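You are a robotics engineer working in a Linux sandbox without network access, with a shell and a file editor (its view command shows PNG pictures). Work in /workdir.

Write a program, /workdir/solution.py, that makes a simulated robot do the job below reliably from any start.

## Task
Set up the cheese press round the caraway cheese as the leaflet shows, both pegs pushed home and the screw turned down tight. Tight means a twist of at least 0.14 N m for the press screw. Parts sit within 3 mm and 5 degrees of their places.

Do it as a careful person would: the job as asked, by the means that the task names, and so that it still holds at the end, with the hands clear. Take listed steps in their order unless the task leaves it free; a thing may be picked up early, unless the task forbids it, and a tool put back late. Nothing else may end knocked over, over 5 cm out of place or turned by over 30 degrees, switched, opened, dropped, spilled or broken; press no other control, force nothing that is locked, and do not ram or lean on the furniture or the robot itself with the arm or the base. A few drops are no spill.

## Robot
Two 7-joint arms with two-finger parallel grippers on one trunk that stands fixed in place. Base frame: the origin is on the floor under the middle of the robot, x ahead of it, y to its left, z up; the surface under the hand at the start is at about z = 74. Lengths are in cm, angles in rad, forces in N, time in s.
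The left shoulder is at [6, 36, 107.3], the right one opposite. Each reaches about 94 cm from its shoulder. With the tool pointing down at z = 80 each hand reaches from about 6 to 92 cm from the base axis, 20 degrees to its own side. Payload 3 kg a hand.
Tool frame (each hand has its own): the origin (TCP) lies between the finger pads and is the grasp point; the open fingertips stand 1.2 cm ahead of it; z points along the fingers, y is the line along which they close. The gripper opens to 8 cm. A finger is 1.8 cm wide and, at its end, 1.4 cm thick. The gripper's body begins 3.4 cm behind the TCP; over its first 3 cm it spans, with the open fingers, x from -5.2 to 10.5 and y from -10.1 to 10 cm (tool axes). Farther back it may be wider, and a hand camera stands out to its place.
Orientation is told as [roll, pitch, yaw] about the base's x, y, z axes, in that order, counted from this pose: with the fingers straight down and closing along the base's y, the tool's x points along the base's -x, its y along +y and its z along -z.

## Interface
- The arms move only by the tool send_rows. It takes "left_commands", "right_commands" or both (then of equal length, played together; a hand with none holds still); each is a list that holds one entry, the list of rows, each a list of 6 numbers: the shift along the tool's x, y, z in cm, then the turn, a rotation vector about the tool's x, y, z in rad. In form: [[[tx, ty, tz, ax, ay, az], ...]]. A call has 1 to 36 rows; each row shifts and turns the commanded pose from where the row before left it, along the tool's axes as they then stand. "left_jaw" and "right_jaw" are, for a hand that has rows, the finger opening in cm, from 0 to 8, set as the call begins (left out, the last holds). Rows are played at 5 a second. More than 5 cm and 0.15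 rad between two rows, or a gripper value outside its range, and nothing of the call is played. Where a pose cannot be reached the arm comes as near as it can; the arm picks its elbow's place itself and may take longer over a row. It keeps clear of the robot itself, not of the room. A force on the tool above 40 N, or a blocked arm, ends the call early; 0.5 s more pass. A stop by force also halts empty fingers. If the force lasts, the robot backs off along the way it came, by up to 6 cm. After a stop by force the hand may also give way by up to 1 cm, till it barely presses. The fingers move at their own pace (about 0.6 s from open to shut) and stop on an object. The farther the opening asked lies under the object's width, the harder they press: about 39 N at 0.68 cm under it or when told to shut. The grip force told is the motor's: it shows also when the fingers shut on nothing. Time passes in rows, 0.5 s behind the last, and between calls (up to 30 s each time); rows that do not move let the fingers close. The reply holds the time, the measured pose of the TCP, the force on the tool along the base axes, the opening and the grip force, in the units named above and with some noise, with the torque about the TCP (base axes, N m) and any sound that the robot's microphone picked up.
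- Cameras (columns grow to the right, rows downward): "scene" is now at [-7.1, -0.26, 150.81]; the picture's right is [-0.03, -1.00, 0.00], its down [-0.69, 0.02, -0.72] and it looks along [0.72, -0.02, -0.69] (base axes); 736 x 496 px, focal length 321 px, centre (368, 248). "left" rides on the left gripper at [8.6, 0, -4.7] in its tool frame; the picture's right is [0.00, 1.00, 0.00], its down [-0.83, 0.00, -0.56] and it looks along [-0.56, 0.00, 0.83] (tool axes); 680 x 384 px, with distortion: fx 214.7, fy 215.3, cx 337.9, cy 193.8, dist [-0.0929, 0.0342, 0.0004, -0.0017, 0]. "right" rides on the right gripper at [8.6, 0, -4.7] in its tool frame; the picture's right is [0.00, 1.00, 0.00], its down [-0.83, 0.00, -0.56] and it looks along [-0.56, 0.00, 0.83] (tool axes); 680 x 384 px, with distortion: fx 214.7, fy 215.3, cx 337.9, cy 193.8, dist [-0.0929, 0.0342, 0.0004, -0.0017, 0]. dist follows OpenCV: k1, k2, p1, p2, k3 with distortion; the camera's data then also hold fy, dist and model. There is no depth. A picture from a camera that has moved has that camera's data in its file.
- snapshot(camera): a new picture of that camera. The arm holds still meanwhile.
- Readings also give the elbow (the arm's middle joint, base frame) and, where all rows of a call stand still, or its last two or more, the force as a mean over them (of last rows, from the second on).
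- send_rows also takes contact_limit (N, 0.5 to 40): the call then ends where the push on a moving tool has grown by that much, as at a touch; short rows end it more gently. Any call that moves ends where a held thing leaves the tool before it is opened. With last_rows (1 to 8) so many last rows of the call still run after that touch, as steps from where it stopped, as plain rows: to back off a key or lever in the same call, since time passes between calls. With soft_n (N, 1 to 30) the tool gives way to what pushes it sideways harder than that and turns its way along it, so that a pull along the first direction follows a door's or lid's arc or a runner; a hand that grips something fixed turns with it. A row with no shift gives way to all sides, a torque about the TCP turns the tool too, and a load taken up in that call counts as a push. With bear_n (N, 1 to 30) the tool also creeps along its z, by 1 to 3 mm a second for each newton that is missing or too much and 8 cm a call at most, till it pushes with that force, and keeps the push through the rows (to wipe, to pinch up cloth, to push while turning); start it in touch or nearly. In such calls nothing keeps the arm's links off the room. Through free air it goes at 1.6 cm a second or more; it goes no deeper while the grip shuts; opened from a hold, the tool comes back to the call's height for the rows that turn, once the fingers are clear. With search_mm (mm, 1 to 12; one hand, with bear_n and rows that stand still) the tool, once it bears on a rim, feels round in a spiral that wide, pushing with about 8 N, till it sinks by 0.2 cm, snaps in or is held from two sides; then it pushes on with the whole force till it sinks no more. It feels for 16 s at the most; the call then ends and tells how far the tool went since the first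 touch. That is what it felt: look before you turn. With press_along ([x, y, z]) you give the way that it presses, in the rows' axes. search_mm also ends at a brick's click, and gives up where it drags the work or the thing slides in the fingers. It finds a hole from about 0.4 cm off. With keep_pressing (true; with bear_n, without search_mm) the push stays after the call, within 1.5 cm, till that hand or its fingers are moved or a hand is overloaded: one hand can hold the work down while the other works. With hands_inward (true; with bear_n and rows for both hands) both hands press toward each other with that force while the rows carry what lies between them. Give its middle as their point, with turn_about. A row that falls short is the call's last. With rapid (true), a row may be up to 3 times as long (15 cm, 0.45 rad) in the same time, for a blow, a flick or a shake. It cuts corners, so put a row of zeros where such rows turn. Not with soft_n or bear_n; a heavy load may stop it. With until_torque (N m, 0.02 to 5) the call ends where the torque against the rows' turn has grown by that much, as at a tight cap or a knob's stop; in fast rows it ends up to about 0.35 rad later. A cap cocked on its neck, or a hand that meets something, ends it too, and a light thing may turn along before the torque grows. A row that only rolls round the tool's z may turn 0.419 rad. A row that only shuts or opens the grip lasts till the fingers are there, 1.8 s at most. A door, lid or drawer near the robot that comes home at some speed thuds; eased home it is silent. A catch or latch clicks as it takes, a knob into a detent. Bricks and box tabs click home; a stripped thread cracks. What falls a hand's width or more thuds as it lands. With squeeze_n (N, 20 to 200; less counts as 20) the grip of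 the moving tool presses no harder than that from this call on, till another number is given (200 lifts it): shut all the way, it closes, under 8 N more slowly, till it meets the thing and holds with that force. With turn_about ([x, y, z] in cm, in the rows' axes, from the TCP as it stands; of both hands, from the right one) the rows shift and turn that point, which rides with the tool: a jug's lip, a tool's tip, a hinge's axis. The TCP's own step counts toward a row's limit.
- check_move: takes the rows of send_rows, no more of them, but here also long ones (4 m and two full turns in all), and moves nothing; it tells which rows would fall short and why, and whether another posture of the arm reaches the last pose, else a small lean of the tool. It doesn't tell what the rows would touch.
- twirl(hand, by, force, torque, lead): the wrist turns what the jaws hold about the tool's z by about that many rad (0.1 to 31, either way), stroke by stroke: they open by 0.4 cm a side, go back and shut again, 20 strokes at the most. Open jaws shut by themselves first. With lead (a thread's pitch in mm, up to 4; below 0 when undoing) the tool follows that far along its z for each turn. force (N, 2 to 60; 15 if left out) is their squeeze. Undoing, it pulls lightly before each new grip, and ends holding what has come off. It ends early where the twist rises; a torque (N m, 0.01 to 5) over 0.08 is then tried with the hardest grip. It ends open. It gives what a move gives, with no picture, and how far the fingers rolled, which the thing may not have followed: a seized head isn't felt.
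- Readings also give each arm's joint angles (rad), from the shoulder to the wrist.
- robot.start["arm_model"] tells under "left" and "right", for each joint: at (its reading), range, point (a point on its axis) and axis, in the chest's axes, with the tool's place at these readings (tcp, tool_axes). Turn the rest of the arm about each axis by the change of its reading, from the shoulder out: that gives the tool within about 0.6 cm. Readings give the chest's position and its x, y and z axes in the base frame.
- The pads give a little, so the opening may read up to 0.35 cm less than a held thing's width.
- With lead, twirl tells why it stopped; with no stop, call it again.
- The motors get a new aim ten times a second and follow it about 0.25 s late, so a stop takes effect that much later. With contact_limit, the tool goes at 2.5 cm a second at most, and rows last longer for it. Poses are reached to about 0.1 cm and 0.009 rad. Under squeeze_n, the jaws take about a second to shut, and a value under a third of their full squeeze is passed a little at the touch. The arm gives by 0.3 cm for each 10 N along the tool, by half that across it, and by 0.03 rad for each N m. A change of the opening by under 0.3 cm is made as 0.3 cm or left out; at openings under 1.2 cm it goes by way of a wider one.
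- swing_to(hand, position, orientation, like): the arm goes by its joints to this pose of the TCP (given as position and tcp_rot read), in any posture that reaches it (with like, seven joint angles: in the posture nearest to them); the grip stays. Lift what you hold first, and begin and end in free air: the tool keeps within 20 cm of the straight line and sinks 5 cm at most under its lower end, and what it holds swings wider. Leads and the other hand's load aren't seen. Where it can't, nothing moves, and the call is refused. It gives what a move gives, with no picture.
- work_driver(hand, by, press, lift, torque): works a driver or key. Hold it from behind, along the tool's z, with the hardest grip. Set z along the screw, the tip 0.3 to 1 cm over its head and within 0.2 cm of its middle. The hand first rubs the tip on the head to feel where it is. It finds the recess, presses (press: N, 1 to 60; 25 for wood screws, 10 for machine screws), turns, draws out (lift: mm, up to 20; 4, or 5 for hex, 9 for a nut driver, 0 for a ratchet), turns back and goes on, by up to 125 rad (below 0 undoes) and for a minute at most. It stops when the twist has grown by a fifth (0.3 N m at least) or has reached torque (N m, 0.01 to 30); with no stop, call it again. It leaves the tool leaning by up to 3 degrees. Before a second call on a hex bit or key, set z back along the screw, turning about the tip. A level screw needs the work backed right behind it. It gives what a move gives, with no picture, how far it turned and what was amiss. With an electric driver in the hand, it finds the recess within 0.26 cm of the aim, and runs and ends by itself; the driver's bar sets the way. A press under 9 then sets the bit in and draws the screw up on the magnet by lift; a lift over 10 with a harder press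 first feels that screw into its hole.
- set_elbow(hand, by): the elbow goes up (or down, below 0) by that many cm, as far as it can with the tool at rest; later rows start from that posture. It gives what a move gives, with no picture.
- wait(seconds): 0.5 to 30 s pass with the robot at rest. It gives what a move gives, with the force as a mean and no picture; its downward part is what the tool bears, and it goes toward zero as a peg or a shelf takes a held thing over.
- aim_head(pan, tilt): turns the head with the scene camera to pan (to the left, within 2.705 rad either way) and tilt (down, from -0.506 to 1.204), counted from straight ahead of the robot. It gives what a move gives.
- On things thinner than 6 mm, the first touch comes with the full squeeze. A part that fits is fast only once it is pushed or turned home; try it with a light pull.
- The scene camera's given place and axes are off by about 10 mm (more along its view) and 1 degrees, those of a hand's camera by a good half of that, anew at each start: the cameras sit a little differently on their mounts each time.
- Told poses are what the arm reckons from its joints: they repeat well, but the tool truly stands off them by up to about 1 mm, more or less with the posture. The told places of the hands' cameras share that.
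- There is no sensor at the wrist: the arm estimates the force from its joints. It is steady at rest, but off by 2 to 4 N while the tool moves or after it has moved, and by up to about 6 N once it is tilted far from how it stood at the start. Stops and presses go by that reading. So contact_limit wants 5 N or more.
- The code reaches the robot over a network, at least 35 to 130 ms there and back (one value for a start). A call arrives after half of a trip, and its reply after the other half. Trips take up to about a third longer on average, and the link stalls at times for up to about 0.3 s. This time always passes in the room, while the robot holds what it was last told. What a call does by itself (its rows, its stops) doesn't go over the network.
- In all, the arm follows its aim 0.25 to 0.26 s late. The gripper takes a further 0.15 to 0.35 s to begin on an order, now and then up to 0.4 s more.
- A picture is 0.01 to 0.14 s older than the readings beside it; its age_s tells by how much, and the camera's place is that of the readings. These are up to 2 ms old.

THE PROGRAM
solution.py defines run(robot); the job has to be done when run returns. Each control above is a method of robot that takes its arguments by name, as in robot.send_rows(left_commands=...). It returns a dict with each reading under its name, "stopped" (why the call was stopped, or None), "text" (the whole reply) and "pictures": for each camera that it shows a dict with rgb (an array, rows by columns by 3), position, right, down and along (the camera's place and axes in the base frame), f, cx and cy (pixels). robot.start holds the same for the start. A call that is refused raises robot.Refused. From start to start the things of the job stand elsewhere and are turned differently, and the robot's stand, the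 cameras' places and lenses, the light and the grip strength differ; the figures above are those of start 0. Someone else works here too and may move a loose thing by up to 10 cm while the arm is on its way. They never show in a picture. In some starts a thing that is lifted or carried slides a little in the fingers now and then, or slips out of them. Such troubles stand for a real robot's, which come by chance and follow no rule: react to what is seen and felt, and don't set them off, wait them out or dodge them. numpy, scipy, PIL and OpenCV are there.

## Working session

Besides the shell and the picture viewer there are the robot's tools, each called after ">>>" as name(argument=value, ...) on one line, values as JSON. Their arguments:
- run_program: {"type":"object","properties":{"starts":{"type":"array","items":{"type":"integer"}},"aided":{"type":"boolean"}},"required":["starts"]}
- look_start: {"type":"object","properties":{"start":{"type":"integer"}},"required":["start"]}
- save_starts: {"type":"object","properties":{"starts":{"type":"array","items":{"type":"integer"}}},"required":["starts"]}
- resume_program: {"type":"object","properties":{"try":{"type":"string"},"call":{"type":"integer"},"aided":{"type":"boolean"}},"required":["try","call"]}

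Start 0 reads:
time_s: 0.0
left_position: [47.99, 7.58, 102.15]
left_tcp_rot: [0.0, 0.0, 0.002]
left_force: [0.0, 0.0, 0.0]
left_wrist_torque: [0.0, 0.0, 0.0]
left_width: 7.99
left_finger_force: 0.1
left_joint angles: [0.504, -0.063, 0.089, 2.279, 0.007, 0.925, 0.59]
left_elbow: [11.09, 32.4, 139.4]
right_position: [51.55, -25.09, 109.17]
right_tcp_rot: [0.0, 0.002, 0.002]
right_force: [0.0, 0.0, 0.0]
right_wrist_torque: [0.0, 0.0, 0.0]
right_width: 7.99
right_finger_force: 0.1
right_joint angles: [0.108, -0.253, 0.119, 2.293, 0.033, 1.101, 0.208]
right_elbow: [5.89, -35.0, 139.89]
chest position: [-0.02, 0.01, 107.32]
chest axes: [[1.0, 0.0, 0.0], [0.0, 1.0, 0.0], [0.0, 0.0, 1.0]]
head pan, tilt: [-0.028, 0.766]
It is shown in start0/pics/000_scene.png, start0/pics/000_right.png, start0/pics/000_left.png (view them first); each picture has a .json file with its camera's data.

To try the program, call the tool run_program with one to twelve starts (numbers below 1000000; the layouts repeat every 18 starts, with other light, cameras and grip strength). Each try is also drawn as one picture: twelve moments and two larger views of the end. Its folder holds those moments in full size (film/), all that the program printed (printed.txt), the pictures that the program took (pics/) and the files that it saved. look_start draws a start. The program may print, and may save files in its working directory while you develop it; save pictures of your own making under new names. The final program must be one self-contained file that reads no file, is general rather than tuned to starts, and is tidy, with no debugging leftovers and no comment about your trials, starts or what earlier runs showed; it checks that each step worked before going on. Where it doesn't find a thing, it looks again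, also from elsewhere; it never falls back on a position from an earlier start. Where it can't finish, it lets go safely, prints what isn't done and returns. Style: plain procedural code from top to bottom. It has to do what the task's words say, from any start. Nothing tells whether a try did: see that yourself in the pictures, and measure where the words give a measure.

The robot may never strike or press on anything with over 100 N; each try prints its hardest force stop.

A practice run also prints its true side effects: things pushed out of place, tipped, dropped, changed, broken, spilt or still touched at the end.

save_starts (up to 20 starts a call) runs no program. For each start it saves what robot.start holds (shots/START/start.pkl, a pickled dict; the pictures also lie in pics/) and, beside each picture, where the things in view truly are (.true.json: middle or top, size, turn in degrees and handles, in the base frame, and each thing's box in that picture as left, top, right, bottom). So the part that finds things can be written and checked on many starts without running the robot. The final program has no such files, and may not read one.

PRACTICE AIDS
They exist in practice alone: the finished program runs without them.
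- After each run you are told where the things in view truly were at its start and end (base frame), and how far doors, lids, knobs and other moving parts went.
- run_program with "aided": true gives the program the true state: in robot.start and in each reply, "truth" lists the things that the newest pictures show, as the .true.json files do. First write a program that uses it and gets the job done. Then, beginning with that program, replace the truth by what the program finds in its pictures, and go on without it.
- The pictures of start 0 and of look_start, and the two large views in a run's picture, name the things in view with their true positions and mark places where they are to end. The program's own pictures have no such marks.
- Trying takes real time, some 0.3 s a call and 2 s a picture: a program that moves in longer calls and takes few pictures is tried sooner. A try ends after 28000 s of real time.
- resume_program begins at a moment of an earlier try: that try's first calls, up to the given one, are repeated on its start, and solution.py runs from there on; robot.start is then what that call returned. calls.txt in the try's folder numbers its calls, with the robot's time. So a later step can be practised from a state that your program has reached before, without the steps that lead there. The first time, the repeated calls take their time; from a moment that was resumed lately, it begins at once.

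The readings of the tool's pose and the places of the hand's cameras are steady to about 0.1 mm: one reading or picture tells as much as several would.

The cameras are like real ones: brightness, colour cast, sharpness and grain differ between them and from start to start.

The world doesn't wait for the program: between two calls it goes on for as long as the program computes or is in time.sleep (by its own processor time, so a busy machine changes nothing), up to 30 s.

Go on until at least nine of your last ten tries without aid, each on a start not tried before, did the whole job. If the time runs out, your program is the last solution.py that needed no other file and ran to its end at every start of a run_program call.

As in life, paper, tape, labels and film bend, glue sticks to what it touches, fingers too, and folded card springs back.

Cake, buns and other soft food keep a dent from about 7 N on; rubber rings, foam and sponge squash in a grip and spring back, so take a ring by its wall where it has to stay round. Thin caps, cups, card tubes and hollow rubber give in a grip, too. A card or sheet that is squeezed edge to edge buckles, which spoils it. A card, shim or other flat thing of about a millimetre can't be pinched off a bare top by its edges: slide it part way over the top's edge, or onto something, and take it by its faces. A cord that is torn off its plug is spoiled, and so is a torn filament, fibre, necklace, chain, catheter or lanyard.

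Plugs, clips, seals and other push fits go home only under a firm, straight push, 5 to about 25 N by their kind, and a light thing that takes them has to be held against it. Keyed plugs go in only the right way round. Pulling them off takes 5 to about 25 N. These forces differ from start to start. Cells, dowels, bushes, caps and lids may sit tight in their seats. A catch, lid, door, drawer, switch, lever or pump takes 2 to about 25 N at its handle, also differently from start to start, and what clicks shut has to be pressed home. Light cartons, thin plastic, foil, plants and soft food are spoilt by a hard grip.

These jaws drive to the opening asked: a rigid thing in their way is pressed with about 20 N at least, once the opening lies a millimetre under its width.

```bash
cd /workdir; ls -laR . | head -50; cat start0/pics/*.json; nproc; python3 -c "import cv2, scipy, numpy; print(cv2.__version__, scipy.__version__, numpy.__version__)"
```

```text
.:
total 16
drwxr-xr-x  4 agent agent 4096 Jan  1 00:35 .
drwxr-xr-x 22 root  root  4096 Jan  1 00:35 ..
drwxr-xr-x  2 agent agent 4096 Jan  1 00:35 pics
drwxr-xr-x  3 agent agent 4096 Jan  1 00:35 start0

./pics:
total 8
drwxr-xr-x 2 agent agent 4096 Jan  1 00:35 .
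drwxr-xr-x 4 agent agent 4096 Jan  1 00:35 ..

./start0:
total 12
drwxr-xr-x 3 agent agent 4096 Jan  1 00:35 .
drwxr-xr-x 4 agent agent 4096 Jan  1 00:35 ..
drwxr-xr-x 2 agent agent 4096 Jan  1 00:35 pics

./start0/pics:
total 1304
drwxr-xr-x 2 agent agent   4096 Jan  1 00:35 .
drwxr-xr-x 3 agent agent   4096 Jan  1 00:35 ..
-rw-r--r-- 1 agent agent    271 Jan  1  1970 000_left.json
-rw-r--r-- 1 agent agent 367366 Jan  1  1970 000_left.png
-rw-r--r-- 1 agent agent    275 Jan  1  1970 000_right.json
-rw-r--r-- 1 agent agent 353702 Jan  1  1970 000_right.png
-rw-r--r-- 1 agent agent    196 Jan  1  1970 000_scene.json
-rw-r--r-- 1 agent agent 586821 Jan  1  1970 000_scene.png
{"position": [39.37, 7.6, 106.82], "right": [-0.0004, 1.0, -0.0015], "down": [0.8261, 0.0012, 0.5634], "along": [0.5634, -0.001, -0.8261], "f": 214.7, "cx": 337.9, "cy": 193.8, "fy": 215.3, "dist": [-0.0929, 0.0342, 0.0004, -0.0017, 0], "model": "radial", "age_s": 0.111}{"position": [43.03, -25.03, 113.99], "right": [-0.0001, 1.0, -0.0012], "down": [0.8272, 0.0008, 0.5618], "along": [0.5618, -0.0009, -0.8272], "f": 214.7, "cx": 337.9, "cy": 193.8, "fy": 215.3, "dist": [-0.0929, 0.0342, 0.0004, -0.0017, 0], "model": "radial", "age_s": 0.122}{"position": [-7.1, -0.26, 150.81], "right": [-0.0282, -0.9996, 0.0], "down": [-0.6935, 0.0196, -0.7202], "along": [0.7199, -0.0203, -0.6938], "f": 320.8, "cx": 368.0, "cy": 248.0, "age_s": 0.099}2
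4.12.0 1.16.1 2.3.5
```

View /workdir/start0/pics/000_scene.png

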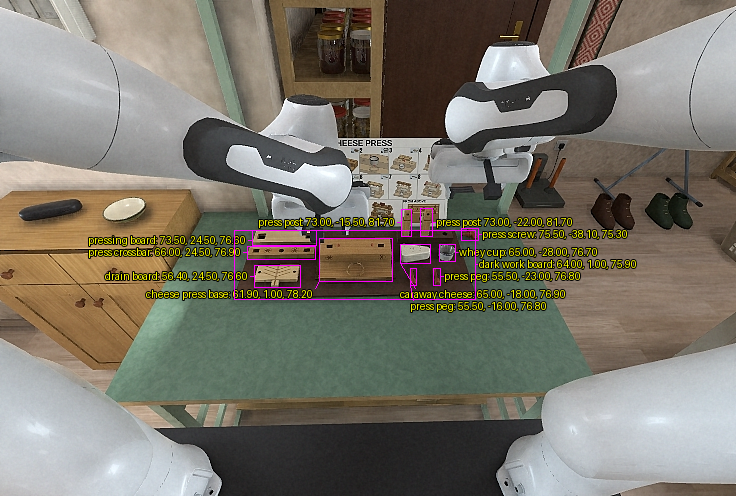

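View /workdir/start0/pics/000_right.png

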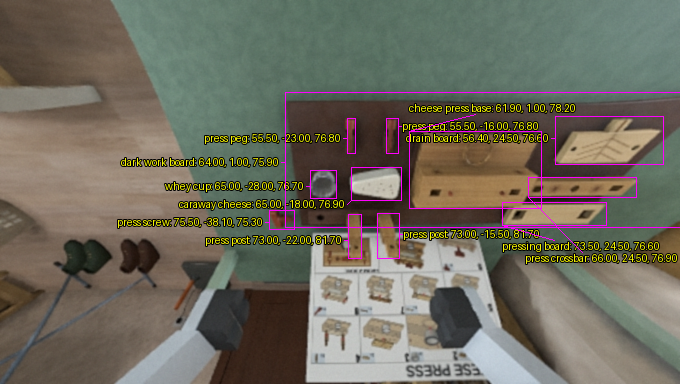

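View /workdir/start0/pics/000_left.png

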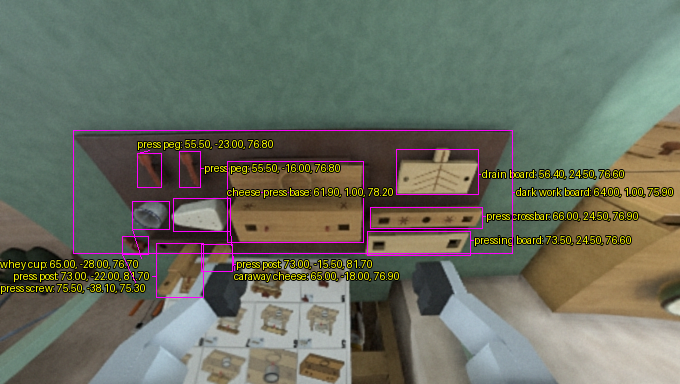

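>>> save_starts(starts=[0,1,2,3,4,5,6,7,8,9,10,11,12,13,14,15,16,17])

```text
shots/0: start.pkl, pics/000_scene.true.json, pics/000_right.true.json, pics/000_left.true.json
shots/1: start.pkl, pics/000_scene.true.json, pics/000_right.true.json, pics/000_left.true.json
shots/2: start.pkl, pics/000_scene.true.json, pics/000_right.true.json, pics/000_left.true.json
shots/3: start.pkl, pics/000_scene.true.json, pics/000_right.true.json, pics/000_left.true.json
shots/4: start.pkl, pics/000_scene.true.json, pics/000_right.true.json, pics/000_left.true.json
shots/5: start.pkl, pics/000_scene.true.json, pics/000_right.true.json, pics/000_left.true.json
shots/6: start.pkl, pics/000_scene.true.json, pics/000_right.true.json, pics/000_left.true.json
shots/7: start.pkl, pics/000_scene.true.json, pics/000_right.true.json, pics/000_left.true.json
shots/8: start.pkl, pics/000_scene.true.json, pics/000_right.true.json, pics/000_left.true.json
shots/9: start.pkl, pics/000_scene.true.json, pics/000_right.true.json, pics/000_left.true.json
shots/10: start.pkl, pics/000_scene.true.json, pics/000_right.true.json, pics/000_left.true.json
shots/11: start.pkl, pics/000_scene.true.json, pics/000_right.true.json, pics/000_left.true.json
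shots/12: start.pkl, pics/000_scene.true.json, pics/000_right.true.json, pics/000_left.true.json
shots/13: start.pkl, pics/000_scene.true.json, pics/000_right.true.json, pics/000_left.true.json
shots/14: start.pkl, pics/000_scene.true.json, pics/000_right.true.json, pics/000_left.true.json
shots/15: start.pkl, pics/000_scene.true.json, pics/000_right.true.json, pics/000_left.true.json
shots/16: start.pkl, pics/000_scene.true.json, pics/000_right.true.json, pics/000_left.true.json
shots/17: start.pkl, pics/000_scene.true.json, pics/000_right.true.json, pics/000_left.true.json
```

>>> look_start(start=1)

```text
time_s: 0.0
left_position: [67.33, 13.18, 101.6]
left_tcp_rot: [0.0, -0.002, 0.0]
left_force: [0.0, 0.0, 0.0]
left_wrist_torque: [0.0, 0.0, 0.0]
left_width: 8.0
left_finger_force: 0.1
left_joint angles: [0.269, 0.37, 0.099, 1.712, -0.042, 1.061, 0.382]
left_elbow: [24.2, 30.11, 133.8]
right_position: [55.78, -31.86, 105.13]
right_tcp_rot: [0.0, 0.0, 0.0]
right_force: [0.0, 0.0, 0.0]
right_wrist_torque: [0.0, 0.0, 0.0]
right_width: 8.0
right_finger_force: 0.1
right_joint angles: [0.024, -0.12, 0.058, 2.262, 0.009, 0.998, 0.077]
right_elbow: [10.39, -35.42, 139.69]
chest position: [-0.01, 0.01, 107.3]
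chest axes: [[1.0, 0.0, 0.0], [0.0, 1.0, 0.0], [0.0, 0.0, 1.0]]
head pan, tilt: [-0.002, 0.747]
pictures: runs/002_start1/pics/000_scene.png, runs/002_start1/pics/000_right.png, runs/002_start1/pics/000_left.png
```

```bash
cd /workdir; ls shots/0 shots/0/pics runs runs/*; cat shots/0/pics/000_scene.true.json; echo; cat shots/0/pics/000_right.true.json
```

```text
runs:
002_start1

runs/002_start1:
pics

shots/0:
pics
start.pkl

shots/0/pics:
000_left.json
000_left.png
000_left.true.json
000_right.json
000_right.png
000_right.true.json
000_scene.json
000_scene.png
000_scene.true.json
{"time_s": 0.0, "things": [{"name": "whey cup", "centre": [65.0, -28.0, 76.7], "size": [5.0, 5.0, 3.0], "yaw": -90.0, "tilt": 0, "foot_top_z": [75.2, 78.2], "box": [439, 244, 455, 261]}, {"name": "drain board", "centre": [56.4, 24.5, 76.6], "size": [12.4, 7.9, 1.2], "yaw": -90.0, "tilt": 0, "foot_top_z": [76.0, 77.2], "box": [254, 265, 300, 287]}, {"name": "press post", "centre": [73.0, -15.5, 81.7], "size": [2.4, 2.4, 12.8], "yaw": -90.0, "tilt": 0, "foot_top_z": [75.3, 88.1], "box": [401, 209, 411, 236]}, {"name": "press post", "centre": [73.0, -22.0, 81.7], "size": [2.4, 2.4, 12.8], "yaw": -90.0, "tilt": 0, "foot_top_z": [75.3, 88.1], "box": [420, 208, 432, 236]}, {"name": "caraway cheese", "centre": [65.0, -18.0, 76.9], "size": [9.3, 5.6, 3.4], "yaw": -90.0, "tilt": 0, "foot_top_z": [75.2, 78.6], "box": [400, 244, 430, 263]}, {"name": "pressing board", "centre": [73.5, 24.5, 76.6], "size": [20.8, 5.8, 1.2], "yaw": -90.0, "tilt": 0, "foot_top_z": [76.0, 77.2], "box": [252, 230, 316, 245]}, {"name": "press crossbar", "centre": [66.0, 24.5, 76.9], "size": [20.8, 3.6, 1.8], "yaw": -90.0, "tilt": 0, "foot_top_z": [76.0, 77.8], "box": [247, 246, 315, 259]}, {"name": "press peg", "centre": [55.5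, -16.0, 76.8], "size": [1.4, 1.4, 6.0], "yaw": -90.0, "tilt": 90, "foot_top_z": [76.1, 77.5], "box": [410, 268, 416, 285]}, {"name": "press peg", "centre": [55.5, -23.0, 76.8], "size": [1.4, 1.4, 6.0], "yaw": -90.0, "tilt": 90, "foot_top_z": [76.1, 77.5], "box": [433, 268, 440, 285]}, {"name": "press screw", "centre": [75.5, -38.1, 75.3], "size": [5.0, 2.4, 5.2], "yaw": 11.0, "tilt": 103, "foot_top_z": [73.5, 77.0], "box": [461, 228, 478, 240]}, {"name": "cheese press base", "centre": [61.9, 1.0, 78.2], "size": [22.0, 13.4, 6.0], "yaw": -90.0, "tilt": 0, "foot_top_z": [75.2, 81.2], "box": [319, 238, 392, 281]}, {"name": "dark work board", "centre": [64.0, 1.0, 75.9], "size": [70.0, 28.0, 3.8], "yaw": -90.0, "tilt": 0, "foot_top_z": [74.0, 77.8], "box": [234, 230, 475, 299]}]}
{"time_s": 0.0, "things": [{"name": "whey cup", "centre": [65.0, -28.0, 76.7], "size": [5.0, 5.0, 3.0], "yaw": -90.0, "tilt": 0, "foot_top_z": [75.2, 78.2], "box": [310, 170, 336, 198]}, {"name": "drain board", "centre": [56.4, 24.5, 76.6], "size": [12.4, 7.9, 1.2], "yaw": -90.0, "tilt": 0, "foot_top_z": [76.0, 77.2], "box": [555, 116, 663, 164]}, {"name": "press post", "centre": [73.0, -15.5, 81.7], "size": [2.4, 2.4, 12.8], "yaw": -90.0, "tilt": 0, "foot_top_z": [75.3, 88.1], "box": [377, 213, 399, 258]}, {"name": "press post", "centre": [73.0, -22.0, 81.7], "size": [2.4, 2.4, 12.8], "yaw": -90.0, "tilt": 0, "foot_top_z": [75.3, 88.1], "box": [348, 214, 361, 258]}, {"name": "caraway cheese", "centre": [65.0, -18.0, 76.9], "size": [9.3, 5.6, 3.4], "yaw": -90.0, "tilt": 0, "foot_top_z": [75.2, 78.6], "box": [351, 167, 401, 200]}, {"name": "pressing board", "centre": [73.5, 24.5, 76.6], "size": [20.8, 5.8, 1.2], "yaw": -90.0, "tilt": 0, "foot_top_z": [76.0, 77.2], "box": [502, 202, 606, 225]}, {"name":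 "press crossbar", "centre": [66.0, 24.5, 76.9], "size": [20.8, 3.6, 1.8], "yaw": -90.0, "tilt": 0, "foot_top_z": [76.0, 77.8], "box": [528, 177, 636, 197]}, {"name": "press peg", "centre": [55.5, -16.0, 76.8], "size": [1.4, 1.4, 6.0], "yaw": -90.0, "tilt": 90, "foot_top_z": [76.1, 77.5], "box": [386, 118, 398, 153]}, {"name": "press peg", "centre": [55.5, -23.0, 76.8], "size": [1.4, 1.4, 6.0], "yaw": -90.0, "tilt": 90, "foot_top_z": [76.1, 77.5], "box": [347, 118, 355, 153]}, {"name": "press screw", "centre": [75.5, -38.1, 75.3], "size": [5.0, 2.4, 5.2], "yaw": 11.0, "tilt": 103, "foot_top_z": [73.5, 77.0], "box": [269, 210, 294, 229]}, {"name": "cheese press base", "centre": [61.9, 1.0, 78.2], "size": [22.0, 13.4, 6.0], "yaw": -90.0, "tilt": 0, "foot_top_z": [75.2, 81.2], "box": [409, 131, 541, 208]}, {"name": "dark work board", "centre": [64.0, 1.0, 75.9], "size": [70.0, 28.0, 3.8], "yaw": -90.0, "tilt": 0, "foot_top_z": [74.0, 77.8], "box": [285, 92, 725, 227]}]}
```

View /workdir/runs/002_start1/pics/000_scene.png

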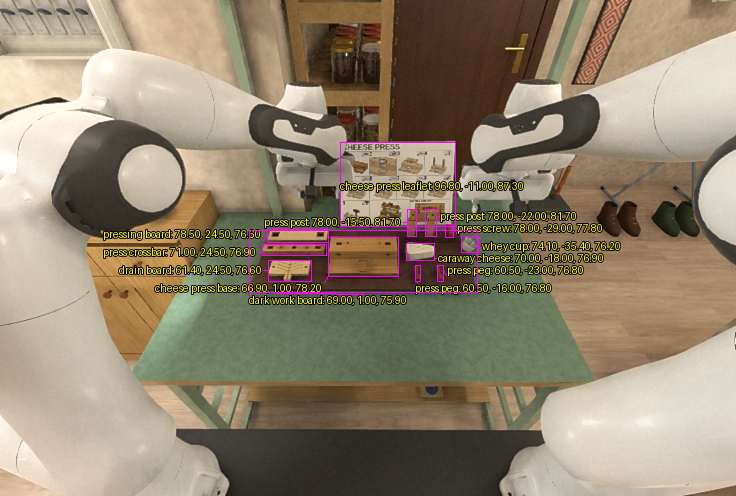

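```bash
cd /workdir; cat > tab.py <<'E'
import json,pickle,sys
for s in range(18):
    th={}
    for c in ['scene','left','right']:
        d=json.load(open(f'shots/{s}/pics/000_{c}.true.json'))
        for t in d['things']:
            th[(t['name'],tuple(t['centre']))]=t
    st=pickle.load(open(f'shots/{s}/start.pkl','rb'))
    print('==',s,st['left_position'],st['right_position'],st['head pan, tilt'], st['chest position'])
    for k in sorted(th):
        t=th[k]; print('   ',t['name'],t['centre'],t['size'],t['yaw'],t['tilt'],t['foot_top_z'],{a:b for a,b in t.items() if a not in('name','centre','size','yaw','tilt','foot_top_z','box')})
print(st.keys())
print(st['arm_model'])
print({k:(v if k!='rgb' else v.shape) for k,v in st['pictures']['left'].items()})
E
python3 tab.py
```

```text
== 0 [47.99, 7.58, 102.15] [51.55, -25.09, 109.17] [-0.028, 0.766] [-0.02, 0.01, 107.32]
    caraway cheese [65.0, -18.0, 76.9] [9.3, 5.6, 3.4] -90.0 0 [75.2, 78.6] {}
    cheese press base [61.9, 1.0, 78.2] [22.0, 13.4, 6.0] -90.0 0 [75.2, 81.2] {}
    dark work board [64.0, 1.0, 75.9] [70.0, 28.0, 3.8] -90.0 0 [74.0, 77.8] {}
    drain board [56.4, 24.5, 76.6] [12.4, 7.9, 1.2] -90.0 0 [76.0, 77.2] {}
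    press crossbar [66.0, 24.5, 76.9] [20.8, 3.6, 1.8] -90.0 0 [76.0, 77.8] {}
    press peg [55.5, -23.0, 76.8] [1.4, 1.4, 6.0] -90.0 90 [76.1, 77.5] {}
    press peg [55.5, -16.0, 76.8] [1.4, 1.4, 6.0] -90.0 90 [76.1, 77.5] {}
    press post [73.0, -22.0, 81.7] [2.4, 2.4, 12.8] -90.0 0 [75.3, 88.1] {}
    press post [73.0, -15.5, 81.7] [2.4, 2.4, 12.8] -90.0 0 [75.3, 88.1] {}
    press screw [75.5, -38.1, 75.3] [5.0, 2.4, 5.2] 11.0 103 [73.5, 77.0] {}
    pressing board [73.5, 24.5, 76.6] [20.8, 5.8, 1.2] -90.0 0 [76.0, 77.2] {}
    whey cup [65.0, -28.0, 76.7] [5.0, 5.0, 3.0] -90.0 0 [75.2, 78.2] {}
== 1 [67.33, 13.18, 101.6] [55.78, -31.86, 105.13] [-0.002, 0.747] [-0.01, 0.01, 107.3]
    caraway cheese [70.0, -18.0, 76.9] [9.3, 5.6, 3.4] -90.0 0 [75.2, 78.6] {}
    cheese press base [66.9, 1.0, 78.2] [22.0, 13.4, 6.0] -90.0 0 [75.2, 81.2] {}
    cheese press leaflet [96.8, -11.0, 87.3] [42.0, 19.3, 26.5] -89.0 0 [74.0, 100.5] {}
    dark work board [69.0, 1.0, 75.9] [70.0, 28.0, 3.8] -90.0 0 [74.0, 77.8] {}
    drain board [61.4, 24.5, 76.6] [12.4, 7.9, 1.2] -90.0 0 [76.0, 77.2] {}
    press crossbar [71.0, 24.5, 76.9] [20.8, 3.6, 1.8] -90.0 0 [76.0, 77.8] {}
    press peg [60.5, -23.0, 76.8] [1.4, 1.4, 6.0] -90.0 90 [76.1, 77.5] {}
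    press peg [60.5, -16.0, 76.8] [1.4, 1.4, 6.0] -90.0 90 [76.1, 77.5] {}
    press post [78.0, -22.0, 81.7] [2.4, 2.4, 12.8] -90.0 0 [75.3, 88.1] {}
    press post [78.0, -15.5, 81.7] [2.4, 2.4, 12.8] -90.0 0 [75.3, 88.1] {}
    press screw [78.0, -29.0, 77.8] [5.0, 2.4, 5.2] 0.0 0 [75.2, 80.4] {}
    pressing board [78.5, 24.5, 76.6] [20.8, 5.8, 1.2] -90.0 0 [76.0, 77.2] {}
    whey cup [74.1, -35.4, 76.2] [5.0, 5.0, 3.0] 100.0 24 [73.7, 78.8] {}
== 2 [50.71, 21.66, 102.52] [53.31, -20.07, 103.16] [0.155, 0.789] [0.0, 0.0, 107.31]
    caraway cheese [70.0, -8.0, 76.9] [9.3, 5.6, 3.4] -90.0 0 [75.2, 78.6] {}
    cheese press base [66.9, 11.0, 78.2] [22.0, 13.4, 6.0] -90.0 0 [75.2, 81.2] {}
    dark work board [69.0, 11.0, 75.9] [70.0, 28.0, 3.8] -90.0 0 [74.0, 77.8] {}
    drain board [61.4, 34.5, 76.6] [12.4, 7.9, 1.2] -90.0 0 [76.0, 77.2] {}
    press crossbar [71.0, 34.5, 76.9] [20.8, 3.6, 1.8] -90.0 0 [76.0, 77.8] {}
    press peg [60.5, -13.0, 76.8] [1.4, 1.4, 6.0] -90.0 90 [76.1, 77.5] {}
    press peg [60.5, -6.0, 76.8] [1.4, 1.4, 6.0] -90.0 90 [76.1, 77.5] {}
    press post [78.0, -12.0, 81.7] [2.4, 2.4, 12.8] -90.0 0 [75.3, 88.1] {}
    press post [78.0, -5.5, 81.7] [2.4, 2.4, 12.8] -90.0 0 [75.3, 88.1] {}
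    press screw [80.7, -17.2, 77.8] [5.0, 2.4, 5.2] 137.0 1 [75.2, 80.4] {}
    pressing board [78.5, 34.5, 76.6] [20.8, 5.8, 1.2] -90.0 0 [76.0, 77.2] {}
    whey cup [73.3, -25.8, 76.1] [5.0, 5.0, 3.0] -7.0 20 [73.7, 78.5] {}
== 3 [57.29, 21.73, 109.61] [48.23, -24.53, 105.43] [0.065, 0.787] [0.0, -0.01, 107.29]
    caraway cheese [65.0, -8.0, 76.9] [9.3, 5.6, 3.4] -90.0 0 [75.2, 78.6] {}
    cheese press base [61.9, 11.0, 78.2] [22.0, 13.4, 6.0] -90.0 0 [75.2, 81.2] {}
    dark work board [64.0, 11.0, 75.9] [70.0, 28.0, 3.8] -90.0 0 [74.0, 77.8] {}
    drain board [56.4, 34.5, 76.6] [12.4, 7.9, 1.2] -90.0 0 [76.0, 77.2] {}
    press crossbar [66.0, 34.5, 76.9] [20.8, 3.6, 1.8] -90.0 0 [76.0, 77.8] {}
    press peg [55.5, -13.0, 76.8] [1.4, 1.4, 6.0] -90.0 90 [76.1, 77.5] {}
    press peg [55.5, -6.0, 76.8] [1.4, 1.4, 6.0] -90.0 90 [76.1, 77.5] {}
    press post [73.0, -12.0, 81.7] [2.4, 2.4, 12.8] -90.0 0 [75.3, 88.1] {}
    press post [73.0, -5.5, 81.7] [2.4, 2.4, 12.8] -90.0 0 [75.3, 88.1] {}
    press screw [75.0, -24.5, 76.4] [5.0, 2.4, 5.2] -3.0 137 [73.7, 79.1] {}
    pressing board [73.5, 34.5, 76.6] [20.8, 5.8, 1.2] -90.0 0 [76.0, 77.2] {}
    whey cup [65.0, -18.0, 76.7] [5.0, 5.0, 3.0] -90.0 0 [75.2, 78.2] {}
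== 4 [47.16, 22.94, 102.81] [63.97, -22.79, 108.56] [0.066, 0.728] [0.01, 0.0, 107.29]
    caraway cheese [75.0, -8.0, 76.9] [9.3, 5.6, 3.4] -90.0 0 [75.2, 78.6] {}
    cheese press base [71.9, 11.0, 78.2] [22.0, 13.4, 6.0] -90.0 0 [75.2, 81.2] {}
    dark work board [74.0, 11.0, 75.9] [70.0, 28.0, 3.8] -90.0 0 [74.0, 77.8] {}
    drain board [66.4, 34.5, 76.6] [12.4, 7.9, 1.2] -90.0 0 [76.0, 77.2] {}
    press crossbar [76.0, 34.5, 76.9] [20.8, 3.6, 1.8] -90.0 0 [76.0, 77.8] {}
    press peg [65.5, -13.0, 76.8] [1.4, 1.4, 6.0] -90.0 90 [76.1, 77.5] {}
    press peg [65.5, -6.0, 76.8] [1.4, 1.4, 6.0] -90.0 90 [76.1, 77.5] {}
    press post [83.0, -12.0, 81.7] [2.4, 2.4, 12.8] -90.0 0 [75.3, 88.1] {}
    press post [83.0, -5.5, 81.7] [2.4, 2.4, 12.8] -90.0 0 [75.3, 88.1] {}
    press screw [76.2, -21.4, 76.5] [5.0, 2.4, 5.2] -86.0 103 [74.7, 78.2] {}
    pressing board [83.5, 34.5, 76.6] [20.8, 5.8, 1.2] -90.0 0 [76.0, 77.2] {}
    whey cup [79.7, -28.1, 75.5] [5.0, 5.0, 3.0] 123.0 0 [74.0, 77.0] {}
== 5 [47.17, 23.03, 107.09] [52.46, -19.89, 101.86] [0.171, 0.74] [0.01, 0.0, 107.3]
    caraway cheese [75.0, -8.0, 76.9] [9.3, 5.6, 3.4] -90.0 0 [75.2, 78.6] {}
    cheese press base [71.9, 11.0, 78.2] [22.0, 13.4, 6.0] -90.0 0 [75.2, 81.2] {}
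    dark work board [74.0, 11.0, 75.9] [70.0, 28.0, 3.8] -90.0 0 [74.0, 77.8] {}
    drain board [66.4, 34.5, 76.6] [12.4, 7.9, 1.2] -90.0 0 [76.0, 77.2] {}
    press crossbar [76.0, 34.5, 76.9] [20.8, 3.6, 1.8] -90.0 0 [76.0, 77.8] {}
    press peg [65.5, -13.0, 76.8] [1.4, 1.4, 6.0] -90.0 90 [76.1, 77.5] {}
    press peg [65.5, -6.0, 76.8] [1.4, 1.4, 6.0] -90.0 90 [76.1, 77.5] {}
    press post [83.0, -12.0, 81.7] [2.4, 2.4, 12.8] -90.0 0 [75.3, 88.1] {}
    press post [83.0, -5.5, 81.7] [2.4, 2.4, 12.8] -90.0 0 [75.3, 88.1] {}
    press screw [82.9, -31.0, 76.6] [5.0, 2.4, 5.2] -77.0 180 [74.0, 79.2] {}
    pressing board [83.5, 34.5, 76.6] [20.8, 5.8, 1.2] -90.0 0 [76.0, 77.2] {}
    whey cup [75.0, -18.0, 76.7] [5.0, 5.0, 3.0] -90.0 0 [75.2, 78.2] {}
== 6 [61.66, 23.43, 102.13] [59.85, -32.36, 104.99] [-0.038, 0.75] [-0.0, -0.0, 107.3]
    caraway cheese [75.0, -18.0, 76.9] [9.3, 5.6, 3.4] -90.0 0 [75.2, 78.6] {}
    cheese press base [71.9, 1.0, 78.2] [22.0, 13.4, 6.0] -90.0 0 [75.2, 81.2] {}
    dark work board [74.0, 1.0, 75.9] [70.0, 28.0, 3.8] -90.0 0 [74.0, 77.8] {}
    drain board [66.4, 24.5, 76.6] [12.4, 7.9, 1.2] -90.0 0 [76.0, 77.2] {}
    press crossbar [76.0, 24.5, 76.9] [20.8, 3.6, 1.8] -90.0 0 [76.0, 77.8] {}
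    press peg [65.5, -23.0, 76.8] [1.4, 1.4, 6.0] -90.0 90 [76.1, 77.5] {}
    press peg [65.5, -16.0, 76.8] [1.4, 1.4, 6.0] -90.0 90 [76.1, 77.5] {}
    press post [83.0, -22.0, 81.7] [2.4, 2.4, 12.8] -90.0 0 [75.3, 88.1] {}
    press post [83.0, -15.5, 81.7] [2.4, 2.4, 12.8] -90.0 0 [75.3, 88.1] {}
    press screw [85.3, -36.1, 75.3] [5.0, 2.4, 5.2] 55.0 103 [73.5, 77.0] {}
    pressing board [83.5, 24.5, 76.6] [20.8, 5.8, 1.2] -90.0 0 [76.0, 77.2] {}
    whey cup [75.0, -28.0, 76.7] [5.0, 5.0, 3.0] -90.0 0 [75.2, 78.2] {}
== 7 [46.92, 23.16, 110.89] [51.76, -15.57, 105.92] [0.215, 0.803] [-0.0, -0.01, 107.3]
    caraway cheese [65.0, -3.0, 76.9] [9.3, 5.6, 3.4] -90.0 0 [75.2, 78.6] {}
    cheese press base [61.9, 16.0, 78.2] [22.0, 13.4, 6.0] -90.0 0 [75.2, 81.2] {}
    dark work board [64.0, 16.0, 75.9] [70.0, 28.0, 3.8] -90.0 0 [74.0, 77.8] {}
    drain board [56.4, 39.5, 76.6] [12.4, 7.9, 1.2] -90.0 0 [76.0, 77.2] {}
    press crossbar [66.0, 39.5, 76.9] [20.8, 3.6, 1.8] -90.0 0 [76.0, 77.8] {}
    press peg [55.5, -8.0, 76.8] [1.4, 1.4, 6.0] -90.0 90 [76.1, 77.5] {}
    press peg [55.5, -1.0, 76.8] [1.4, 1.4, 6.0] -90.0 90 [76.1, 77.5] {}
    press post [73.0, -7.0, 81.7] [2.4, 2.4, 12.8] -90.0 0 [75.3, 88.1] {}
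    press post [73.0, -0.5, 81.7] [2.4, 2.4, 12.8] -90.0 0 [75.3, 88.1] {}
    press screw [72.1, -21.4, 75.3] [5.0, 2.4, 5.2] -4.0 105 [73.5, 77.1] {}
    pressing board [73.5, 39.5, 76.6] [20.8, 5.8, 1.2] -90.0 0 [76.0, 77.2] {}
    whey cup [65.0, -13.0, 76.7] [5.0, 5.0, 3.0] -90.0 0 [75.2, 78.2] {}
== 8 [53.72, 15.8, 106.3] [59.66, -29.97, 108.78] [0.009, 0.733] [-0.01, -0.01, 107.3]
    caraway cheese [70.0, -13.0, 76.9] [9.3, 5.6, 3.4] -90.0 0 [75.2, 78.6] {}
    cheese press base [66.9, 6.0, 78.2] [22.0, 13.4, 6.0] -90.0 0 [75.2, 81.2] {}
    dark work board [69.0, 6.0, 75.9] [70.0, 28.0, 3.8] -90.0 0 [74.0, 77.8] {}
    drain board [61.4, 29.5, 76.6] [12.4, 7.9, 1.2] -90.0 0 [76.0, 77.2] {}
    press crossbar [71.0, 29.5, 76.9] [20.8, 3.6, 1.8] -90.0 0 [76.0, 77.8] {}
    press peg [60.5, -18.0, 76.8] [1.4, 1.4, 6.0] -90.0 90 [76.1, 77.5] {}
    press peg [60.5, -11.0, 76.8] [1.4, 1.4, 6.0] -90.0 90 [76.1, 77.5] {}
    press post [78.0, -17.0, 81.7] [2.4, 2.4, 12.8] -90.0 0 [75.3, 88.1] {}
    press post [78.0, -10.5, 81.7] [2.4, 2.4, 12.8] -90.0 0 [75.3, 88.1] {}
    press screw [78.0, -24.0, 77.8] [5.0, 2.4, 5.2] 0.0 0 [75.2, 80.4] {}
    pressing board [78.5, 29.5, 76.6] [20.8, 5.8, 1.2] -90.0 0 [76.0, 77.2] {}
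    whey cup [74.1, -33.8, 75.5] [5.0, 5.0, 3.0] -73.0 0 [74.0, 77.0] {}
== 9 [55.07, 20.08, 102.97] [47.35, -21.8, 100.69] [0.056, 0.754] [-0.01, -0.01, 107.31]
    caraway cheese [70.0, -13.0, 76.9] [9.3, 5.6, 3.4] -90.0 0 [75.2, 78.6] {}
    cheese press base [66.9, 6.0, 78.2] [22.0, 13.4, 6.0] -90.0 0 [75.2, 81.2] {}
    dark work board [69.0, 6.0, 75.9] [70.0, 28.0, 3.8] -90.0 0 [74.0, 77.8] {}
    drain board [61.4, 29.5, 76.6] [12.4, 7.9, 1.2] -90.0 0 [76.0, 77.2] {}
    press crossbar [71.0, 29.5, 76.9] [20.8, 3.6, 1.8] -90.0 0 [76.0, 77.8] {}
    press peg [60.5, -18.0, 76.8] [1.4, 1.4, 6.0] -90.0 90 [76.1, 77.5] {}
    press peg [60.5, -11.0, 76.8] [1.4, 1.4, 6.0] -90.0 90 [76.1, 77.5] {}
    press post [78.0, -17.0, 81.7] [2.4, 2.4, 12.8] -90.0 0 [75.3, 88.1] {}
    press post [78.0, -10.5, 81.7] [2.4, 2.4, 12.8] -90.0 0 [75.3, 88.1] {}
    press screw [80.8, -21.6, 77.8] [5.0, 2.4, 5.2] 158.0 2 [75.1, 80.5] {}
    pressing board [78.5, 29.5, 76.6] [20.8, 5.8, 1.2] -90.0 0 [76.0, 77.2] {}
    whey cup [76.3, -32.8, 75.5] [5.0, 5.0, 3.0] 26.0 0 [74.0, 77.0] {}
== 10 [64.92, 23.82, 100.78] [48.75, -28.71, 109.05] [0.22, 0.595] [0.01, 0.01, 107.3]
    caraway cheese [75.0, -18.0, 76.9] [9.3, 5.6, 3.4] -90.0 0 [75.2, 78.6] {}
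    cheese press base [71.9, 1.0, 78.2] [22.0, 13.4, 6.0] -90.0 0 [75.2, 81.2] {}
    dark work board [74.0, 1.0, 75.9] [70.0, 28.0, 3.8] -90.0 0 [74.0, 77.8] {}
    drain board [66.4, 24.5, 76.6] [12.4, 7.9, 1.2] -90.0 0 [76.0, 77.2] {}
    press crossbar [76.0, 24.5, 76.9] [20.8, 3.6, 1.8] -90.0 0 [76.0, 77.8] {}
    press peg [65.5, -23.0, 76.8] [1.4, 1.4, 6.0] -90.0 90 [76.1, 77.5] {}
    press peg [65.5, -16.0, 76.8] [1.4, 1.4, 6.0] -90.0 90 [76.1, 77.5] {}
    press post [83.0, -22.0, 81.7] [2.4, 2.4, 12.8] -90.0 0 [75.3, 88.1] {}
    press post [83.0, -15.5, 81.7] [2.4, 2.4, 12.8] -90.0 0 [75.3, 88.1] {}
    press screw [74.4, -37.0, 75.3] [5.0, 2.4, 5.2] 38.0 103 [73.5, 77.0] {}
    pressing board [83.5, 24.5, 76.6] [20.8, 5.8, 1.2] -90.0 0 [76.0, 77.2] {}
    whey cup [82.9, -36.4, 75.5] [5.0, 5.0, 3.0] 54.0 0 [74.0, 77.0] {}
== 11 [58.77, 23.91, 109.08] [64.76, -26.0, 106.95] [0.112, 0.796] [-0.01, 0.01, 107.29]
    caraway cheese [65.0, -8.0, 76.9] [9.3, 5.6, 3.4] -90.0 0 [75.2, 78.6] {}
    cheese press base [61.9, 11.0, 78.2] [22.0, 13.4, 6.0] -90.0 0 [75.2, 81.2] {}
    dark work board [64.0, 11.0, 75.9] [70.0, 28.0, 3.8] -90.0 0 [74.0, 77.8] {}
    drain board [56.4, 34.5, 76.6] [12.4, 7.9, 1.2] -90.0 0 [76.0, 77.2] {}
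    press crossbar [66.0, 34.5, 76.9] [20.8, 3.6, 1.8] -90.0 0 [76.0, 77.8] {}
    press peg [55.5, -13.0, 76.8] [1.4, 1.4, 6.0] -90.0 90 [76.1, 77.5] {}
    press peg [55.5, -6.0, 76.8] [1.4, 1.4, 6.0] -90.0 90 [76.1, 77.5] {}
    press post [73.0, -12.0, 81.7] [2.4, 2.4, 12.8] -90.0 0 [75.3, 88.1] {}
    press post [73.0, -5.5, 81.7] [2.4, 2.4, 12.8] -90.0 0 [75.3, 88.1] {}
    press screw [70.7, -28.0, 75.3] [5.0, 2.4, 5.2] 95.0 103 [73.5, 77.0] {}
    pressing board [73.5, 34.5, 76.6] [20.8, 5.8, 1.2] -90.0 0 [76.0, 77.2] {}
    whey cup [65.0, -18.0, 76.7] [5.0, 5.0, 3.0] -90.0 0 [75.2, 78.2] {}
== 12 [63.2, 14.75, 101.36] [55.64, -28.77, 104.3] [0.077, 0.817] [-0.0, -0.0, 107.32]
    caraway cheese [65.0, -18.0, 76.9] [9.3, 5.6, 3.4] -90.0 0 [75.2, 78.6] {}
    cheese press base [61.9, 1.0, 78.2] [22.0, 13.4, 6.0] -90.0 0 [75.2, 81.2] {}
    cheese press leaflet [90.3, -9.1, 87.3] [42.0, 19.3, 26.5] -92.0 0 [74.0, 100.5] {}
    dark work board [64.0, 1.0, 75.9] [70.0, 28.0, 3.8] -90.0 0 [74.0, 77.8] {}
    drain board [56.4, 24.5, 76.6] [12.4, 7.9, 1.2] -90.0 0 [76.0, 77.2] {}
    press crossbar [66.0, 24.5, 76.9] [20.8, 3.6, 1.8] -90.0 0 [76.0, 77.8] {}
    press peg [55.5, -23.0, 76.8] [1.4, 1.4, 6.0] -90.0 90 [76.1, 77.5] {}
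    press peg [55.5, -16.0, 76.8] [1.4, 1.4, 6.0] -90.0 90 [76.1, 77.5] {}
    press post [73.0, -22.0, 81.7] [2.4, 2.4, 12.8] -90.0 0 [75.3, 88.1] {}
    press post [73.0, -15.5, 81.7] [2.4, 2.4, 12.8] -90.0 0 [75.3, 88.1] {}
    press screw [73.0, -29.0, 77.8] [5.0, 2.4, 5.2] 0.0 0 [75.2, 80.4] {}
    pressing board [73.5, 24.5, 76.6] [20.8, 5.8, 1.2] -90.0 0 [76.0, 77.2] {}
    whey cup [65.0, -28.0, 76.7] [5.0, 5.0, 3.0] -90.0 0 [75.2, 78.2] {}
== 13 [48.72, 26.76, 102.77] [48.99, -20.2, 104.62] [0.024, 0.77] [0.02, 0.02, 107.32]
    caraway cheese [70.0, -8.0, 76.9] [9.3, 5.6, 3.4] -90.0 0 [75.2, 78.6] {}
    cheese press base [66.9, 11.0, 78.2] [22.0, 13.4, 6.0] -90.0 0 [75.2, 81.2] {}
    dark work board [69.0, 11.0, 75.9] [70.0, 28.0, 3.8] -90.0 0 [74.0, 77.8] {}
    drain board [61.4, 34.5, 76.6] [12.4, 7.9, 1.2] -90.0 0 [76.0, 77.2] {}
    press crossbar [71.0, 34.5, 76.9] [20.8, 3.6, 1.8] -90.0 0 [76.0, 77.8] {}
    press peg [60.5, -13.0, 76.8] [1.4, 1.4, 6.0] -90.0 90 [76.1, 77.5] {}
    press peg [60.5, -6.0, 76.8] [1.4, 1.4, 6.0] -90.0 90 [76.1, 77.5] {}
    press post [78.0, -12.0, 81.7] [2.4, 2.4, 12.8] -90.0 0 [75.3, 88.1] {}
    press post [78.0, -5.5, 81.7] [2.4, 2.4, 12.8] -90.0 0 [75.3, 88.1] {}
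    press screw [75.5, -26.0, 75.3] [5.0, 2.4, 5.2] -64.0 90 [73.5, 77.1] {}
    pressing board [78.5, 34.5, 76.6] [20.8, 5.8, 1.2] -90.0 0 [76.0, 77.2] {}
    whey cup [70.0, -18.0, 76.7] [5.0, 5.0, 3.0] -90.0 0 [75.2, 78.2] {}
== 14 [49.6, 14.72, 103.11] [60.46, -33.31, 102.89] [-0.094, 0.798] [0.01, 0.01, 107.3]
    caraway cheese [65.0, -18.0, 76.9] [9.3, 5.6, 3.4] -90.0 0 [75.2, 78.6] {}
    cheese press base [61.9, 1.0, 78.2] [22.0, 13.4, 6.0] -90.0 0 [75.2, 81.2] {}
    cheese press leaflet [90.9, -17.1, 87.3] [42.0, 19.3, 26.5] -89.0 0 [74.0, 100.5] {}
    dark work board [64.0, 1.0, 75.9] [70.0, 28.0, 3.8] -90.0 0 [74.0, 77.8] {}
    drain board [56.4, 24.5, 76.6] [12.4, 7.9, 1.2] -90.0 0 [76.0, 77.2] {}
    press crossbar [66.0, 24.5, 76.9] [20.8, 3.6, 1.8] -90.0 0 [76.0, 77.8] {}
    press peg [55.5, -23.0, 76.8] [1.4, 1.4, 6.0] -90.0 90 [76.1, 77.5] {}
    press peg [55.5, -16.0, 76.8] [1.4, 1.4, 6.0] -90.0 90 [76.1, 77.5] {}
    press post [73.0, -22.0, 81.7] [2.4, 2.4, 12.8] -90.0 0 [75.3, 88.1] {}
    press post [73.0, -15.5, 81.7] [2.4, 2.4, 12.8] -90.0 0 [75.3, 88.1] {}
    press screw [65.2, -28.0, 76.5] [5.0, 2.4, 5.2] -107.0 103 [74.7, 78.2] {}
    pressing board [73.5, 24.5, 76.6] [20.8, 5.8, 1.2] -90.0 0 [76.0, 77.2] {}
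    whey cup [67.2, -38.0, 75.5] [5.0, 5.0, 3.0] -105.0 0 [74.0, 77.0] {}
== 15 [47.74, 21.43, 104.1] [62.07, -30.75, 105.45] [0.038, 0.719] [0.0, -0.01, 107.32]
    caraway cheese [75.0, -13.0, 76.9] [9.3, 5.6, 3.4] -90.0 0 [75.2, 78.6] {}
    cheese press base [71.9, 6.0, 78.2] [22.0, 13.4, 6.0] -90.0 0 [75.2, 81.2] {}
    dark work board [74.0, 6.0, 75.9] [70.0, 28.0, 3.8] -90.0 0 [74.0, 77.8] {}
    drain board [66.4, 29.5, 76.6] [12.4, 7.9, 1.2] -90.0 0 [76.0, 77.2] {}
    press crossbar [76.0, 29.5, 76.9] [20.8, 3.6, 1.8] -90.0 0 [76.0, 77.8] {}
    press peg [65.5, -18.0, 76.8] [1.4, 1.4, 6.0] -90.0 90 [76.1, 77.5] {}
    press peg [65.5, -11.0, 76.8] [1.4, 1.4, 6.0] -90.0 90 [76.1, 77.5] {}
    press post [83.0, -17.0, 81.7] [2.4, 2.4, 12.8] -90.0 0 [75.3, 88.1] {}
    press post [83.0, -10.5, 81.7] [2.4, 2.4, 12.8] -90.0 0 [75.3, 88.1] {}
    press screw [81.0, -31.7, 75.3] [5.0, 2.4, 5.2] -65.0 103 [73.5, 77.0] {}
    pressing board [83.5, 29.5, 76.6] [20.8, 5.8, 1.2] -90.0 0 [76.0, 77.2] {}
    whey cup [75.0, -23.0, 76.7] [5.0, 5.0, 3.0] -90.0 0 [75.2, 78.2] {}
== 16 [55.55, 21.75, 106.68] [60.64, -32.93, 100.78] [0.017, 0.742] [0.01, 0.01, 107.3]
    caraway cheese [70.0, -13.0, 76.9] [9.3, 5.6, 3.4] -90.0 0 [75.2, 78.6] {}
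    cheese press base [66.9, 6.0, 78.2] [22.0, 13.4, 6.0] -90.0 0 [75.2, 81.2] {}
    dark work board [69.0, 6.0, 75.9] [70.0, 28.0, 3.8] -90.0 0 [74.0, 77.8] {}
    drain board [61.4, 29.5, 76.6] [12.4, 7.9, 1.2] -90.0 0 [76.0, 77.2] {}
    press crossbar [71.0, 29.5, 76.9] [20.8, 3.6, 1.8] -90.0 0 [76.0, 77.8] {}
    press peg [60.5, -18.0, 76.8] [1.4, 1.4, 6.0] -90.0 90 [76.1, 77.5] {}
    press peg [60.5, -11.0, 76.8] [1.4, 1.4, 6.0] -90.0 90 [76.1, 77.5] {}
    press post [78.0, -17.0, 81.7] [2.4, 2.4, 12.8] -90.0 0 [75.3, 88.1] {}
    press post [78.0, -10.5, 81.7] [2.4, 2.4, 12.8] -90.0 0 [75.3, 88.1] {}
    press screw [76.0, -29.7, 76.1] [5.0, 2.4, 5.2] 35.0 116 [73.6, 78.6] {}
    pressing board [78.5, 29.5, 76.6] [20.8, 5.8, 1.2] -90.0 0 [76.0, 77.2] {}
    whey cup [70.0, -23.0, 76.7] [5.0, 5.0, 3.0] -90.0 0 [75.2, 78.2] {}
== 17 [59.7, 23.93, 109.07] [59.04, -24.87, 109.25] [0.157, 0.834] [-0.01, 0.0, 107.31]
    caraway cheese [65.0, -8.0, 76.9] [9.3, 5.6, 3.4] -90.0 0 [75.2, 78.6] {}
    cheese press base [61.9, 11.0, 78.2] [22.0, 13.4, 6.0] -90.0 0 [75.2, 81.2] {}
    dark work board [64.0, 11.0, 75.9] [70.0, 28.0, 3.8] -90.0 0 [74.0, 77.8] {}
    drain board [56.4, 34.5, 76.6] [12.4, 7.9, 1.2] -90.0 0 [76.0, 77.2] {}
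    press crossbar [66.0, 34.5, 76.9] [20.8, 3.6, 1.8] -90.0 0 [76.0, 77.8] {}
    press peg [55.5, -13.0, 76.8] [1.4, 1.4, 6.0] -90.0 90 [76.1, 77.5] {}
    press peg [55.5, -6.0, 76.8] [1.4, 1.4, 6.0] -90.0 90 [76.1, 77.5] {}
    press post [73.0, -12.0, 81.7] [2.4, 2.4, 12.8] -90.0 0 [75.3, 88.1] {}
    press post [73.0, -5.5, 81.7] [2.4, 2.4, 12.8] -90.0 0 [75.3, 88.1] {}
    press screw [73.0, -19.0, 77.8] [5.0, 2.4, 5.2] 0.0 0 [75.2, 80.4] {}
    pressing board [73.5, 34.5, 76.6] [20.8, 5.8, 1.2] -90.0 0 [76.0, 77.2] {}
    whey cup [70.3, -26.8, 75.5] [5.0, 5.0, 3.0] -160.0 0 [74.0, 77.0] {}
dict_keys(['stopped', 'text', 'time_s', 'left_position', 'left_tcp_rot', 'left_force', 'left_wrist_torque', 'left_width', 'left_finger_force', 'left_joint angles', 'left_elbow', 'right_position', 'right_tcp_rot', 'right_force', 'right_wrist_torque', 'right_width', 'right_finger_force', 'right_joint angles', 'right_elbow', 'chest position', 'chest axes', 'head pan, tilt', 'pictures', 'arm_model'])
{'left': {'at': [0.15481, -0.00716, 0.06615, 2.0258, 0.00035, 1.12207, 0.22096], 'range': [[-2.86234, 2.86234], [-1.72788, 1.72788], [-2.86234, 2.86234], [0.10472, 3.03687], [-2.86234, 2.86234], [-0.57596, 3.12414], [-3.64774, 2.07694]], 'point': [[6.0, 36.0, 0.0], [6.0, 36.0, 0.0], [5.78, 36.03, 31.6], [13.83, 34.23, 31.66], [51.08, 25.86, 22.47], [51.08, 25.86, 22.47], [59.68, 23.93, 11.78]], 'axis': [[0.0, 0.0, -1.0], [0.1542, 0.988, 0.0], [0.0071, -0.0011, -1.0], [0.2192, 0.9757, 0.0005], [-0.8795, 0.1974, 0.433], [0.2191, 0.9757, 0.0002], [-0.0009, 0.0, 1.0]], 'slides': [False, False, False, False, False, False, False], 'tcp': [59.69, 23.93, 1.78], 'tool_axes': [[-1.0, -0.0001, -0.0009], [-0.0001, 1.0, 0.0], [0.0009, 0.0, -1.0]]}, 'right': {'at': [0.12165, -0.03194, 0.0843, 2.05041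, 0.00332, 1.12382, 0.20403], 'range': [[-2.86234, 2.86234], [-1.72788, 1.72788], [-2.86234, 2.86234], [0.10472, 3.03687], [-2.86234, 2.86234], [-0.57596, 3.12414], [-3.64774, 2.07694]], 'point': [[6.0, -36.0, 0.0], [6.0, -36.0, 0.0], [5.0, -36.12, 31.58], [13.07, -34.44, 31.85], [50.45, -26.66, 22.66], [50.45, -26.66, 22.66], [59.06, -24.87, 11.95]], 'axis': [[0.0, 0.0, 1.0], [-0.1213, 0.9926, 0.0], [-0.0318, -0.0039, 0.9995], [-0.2044, 0.9789, -0.0027], [0.8827, 0.1831, -0.4329], [-0.203, 0.9792, 0.0002], [-0.0008, 0.0001, -1.0]], 'slides': [False, False, False, False, False, False, False], 'tcp': [59.05, -24.87, 1.95], 'tool_axes': [[-1.0, -0.0004, 0.0008], [-0.0004, 1.0, 0.0001], [-0.0008, 0.0001, -1.0]]}}
{'position': array([ 51.13,  23.9 , 113.77]), 'right': array([ 2.e-04,  1.e+00, -9.e-04]), 'down': array([8.269e-01, 3.000e-04, 5.623e-01]), 'along': array([ 0.5623, -0.0009, -0.8269]), 'f': 214.7, 'cx': 337.9, 'cy': 193.8, 'fy': 215.3, 'dist': array([-0.0929,  0.0342,  0.0004, -0.0017,  0.    ]), 'model': 'radial', 'age_s': 0.026, 'rgb': (384, 680, 3)}
```

```bash
cd /workdir; cat > up.py <<'E'
import sys,cv2
# up.py in out scale [x0 y0 x1 y1]
im=cv2.imread(sys.argv[1]); s=float(sys.argv[3])
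if len(sys.argv)>4:
    x0,y0,x1,y1=map(int,sys.argv[4:8]); im=im[y0:y1,x0:x1]
cv2.imwrite(sys.argv[2],cv2.resize(im,None,fx=s,fy=s,interpolation=cv2.INTER_CUBIC))
E
mkdir -p v; python3 up.py shots/1/pics/000_scene.png v/a.png 5 240 130 500 305; python3 up.py shots/14/pics/000_right.png v/b.png 2
```

```text
(no output)
```

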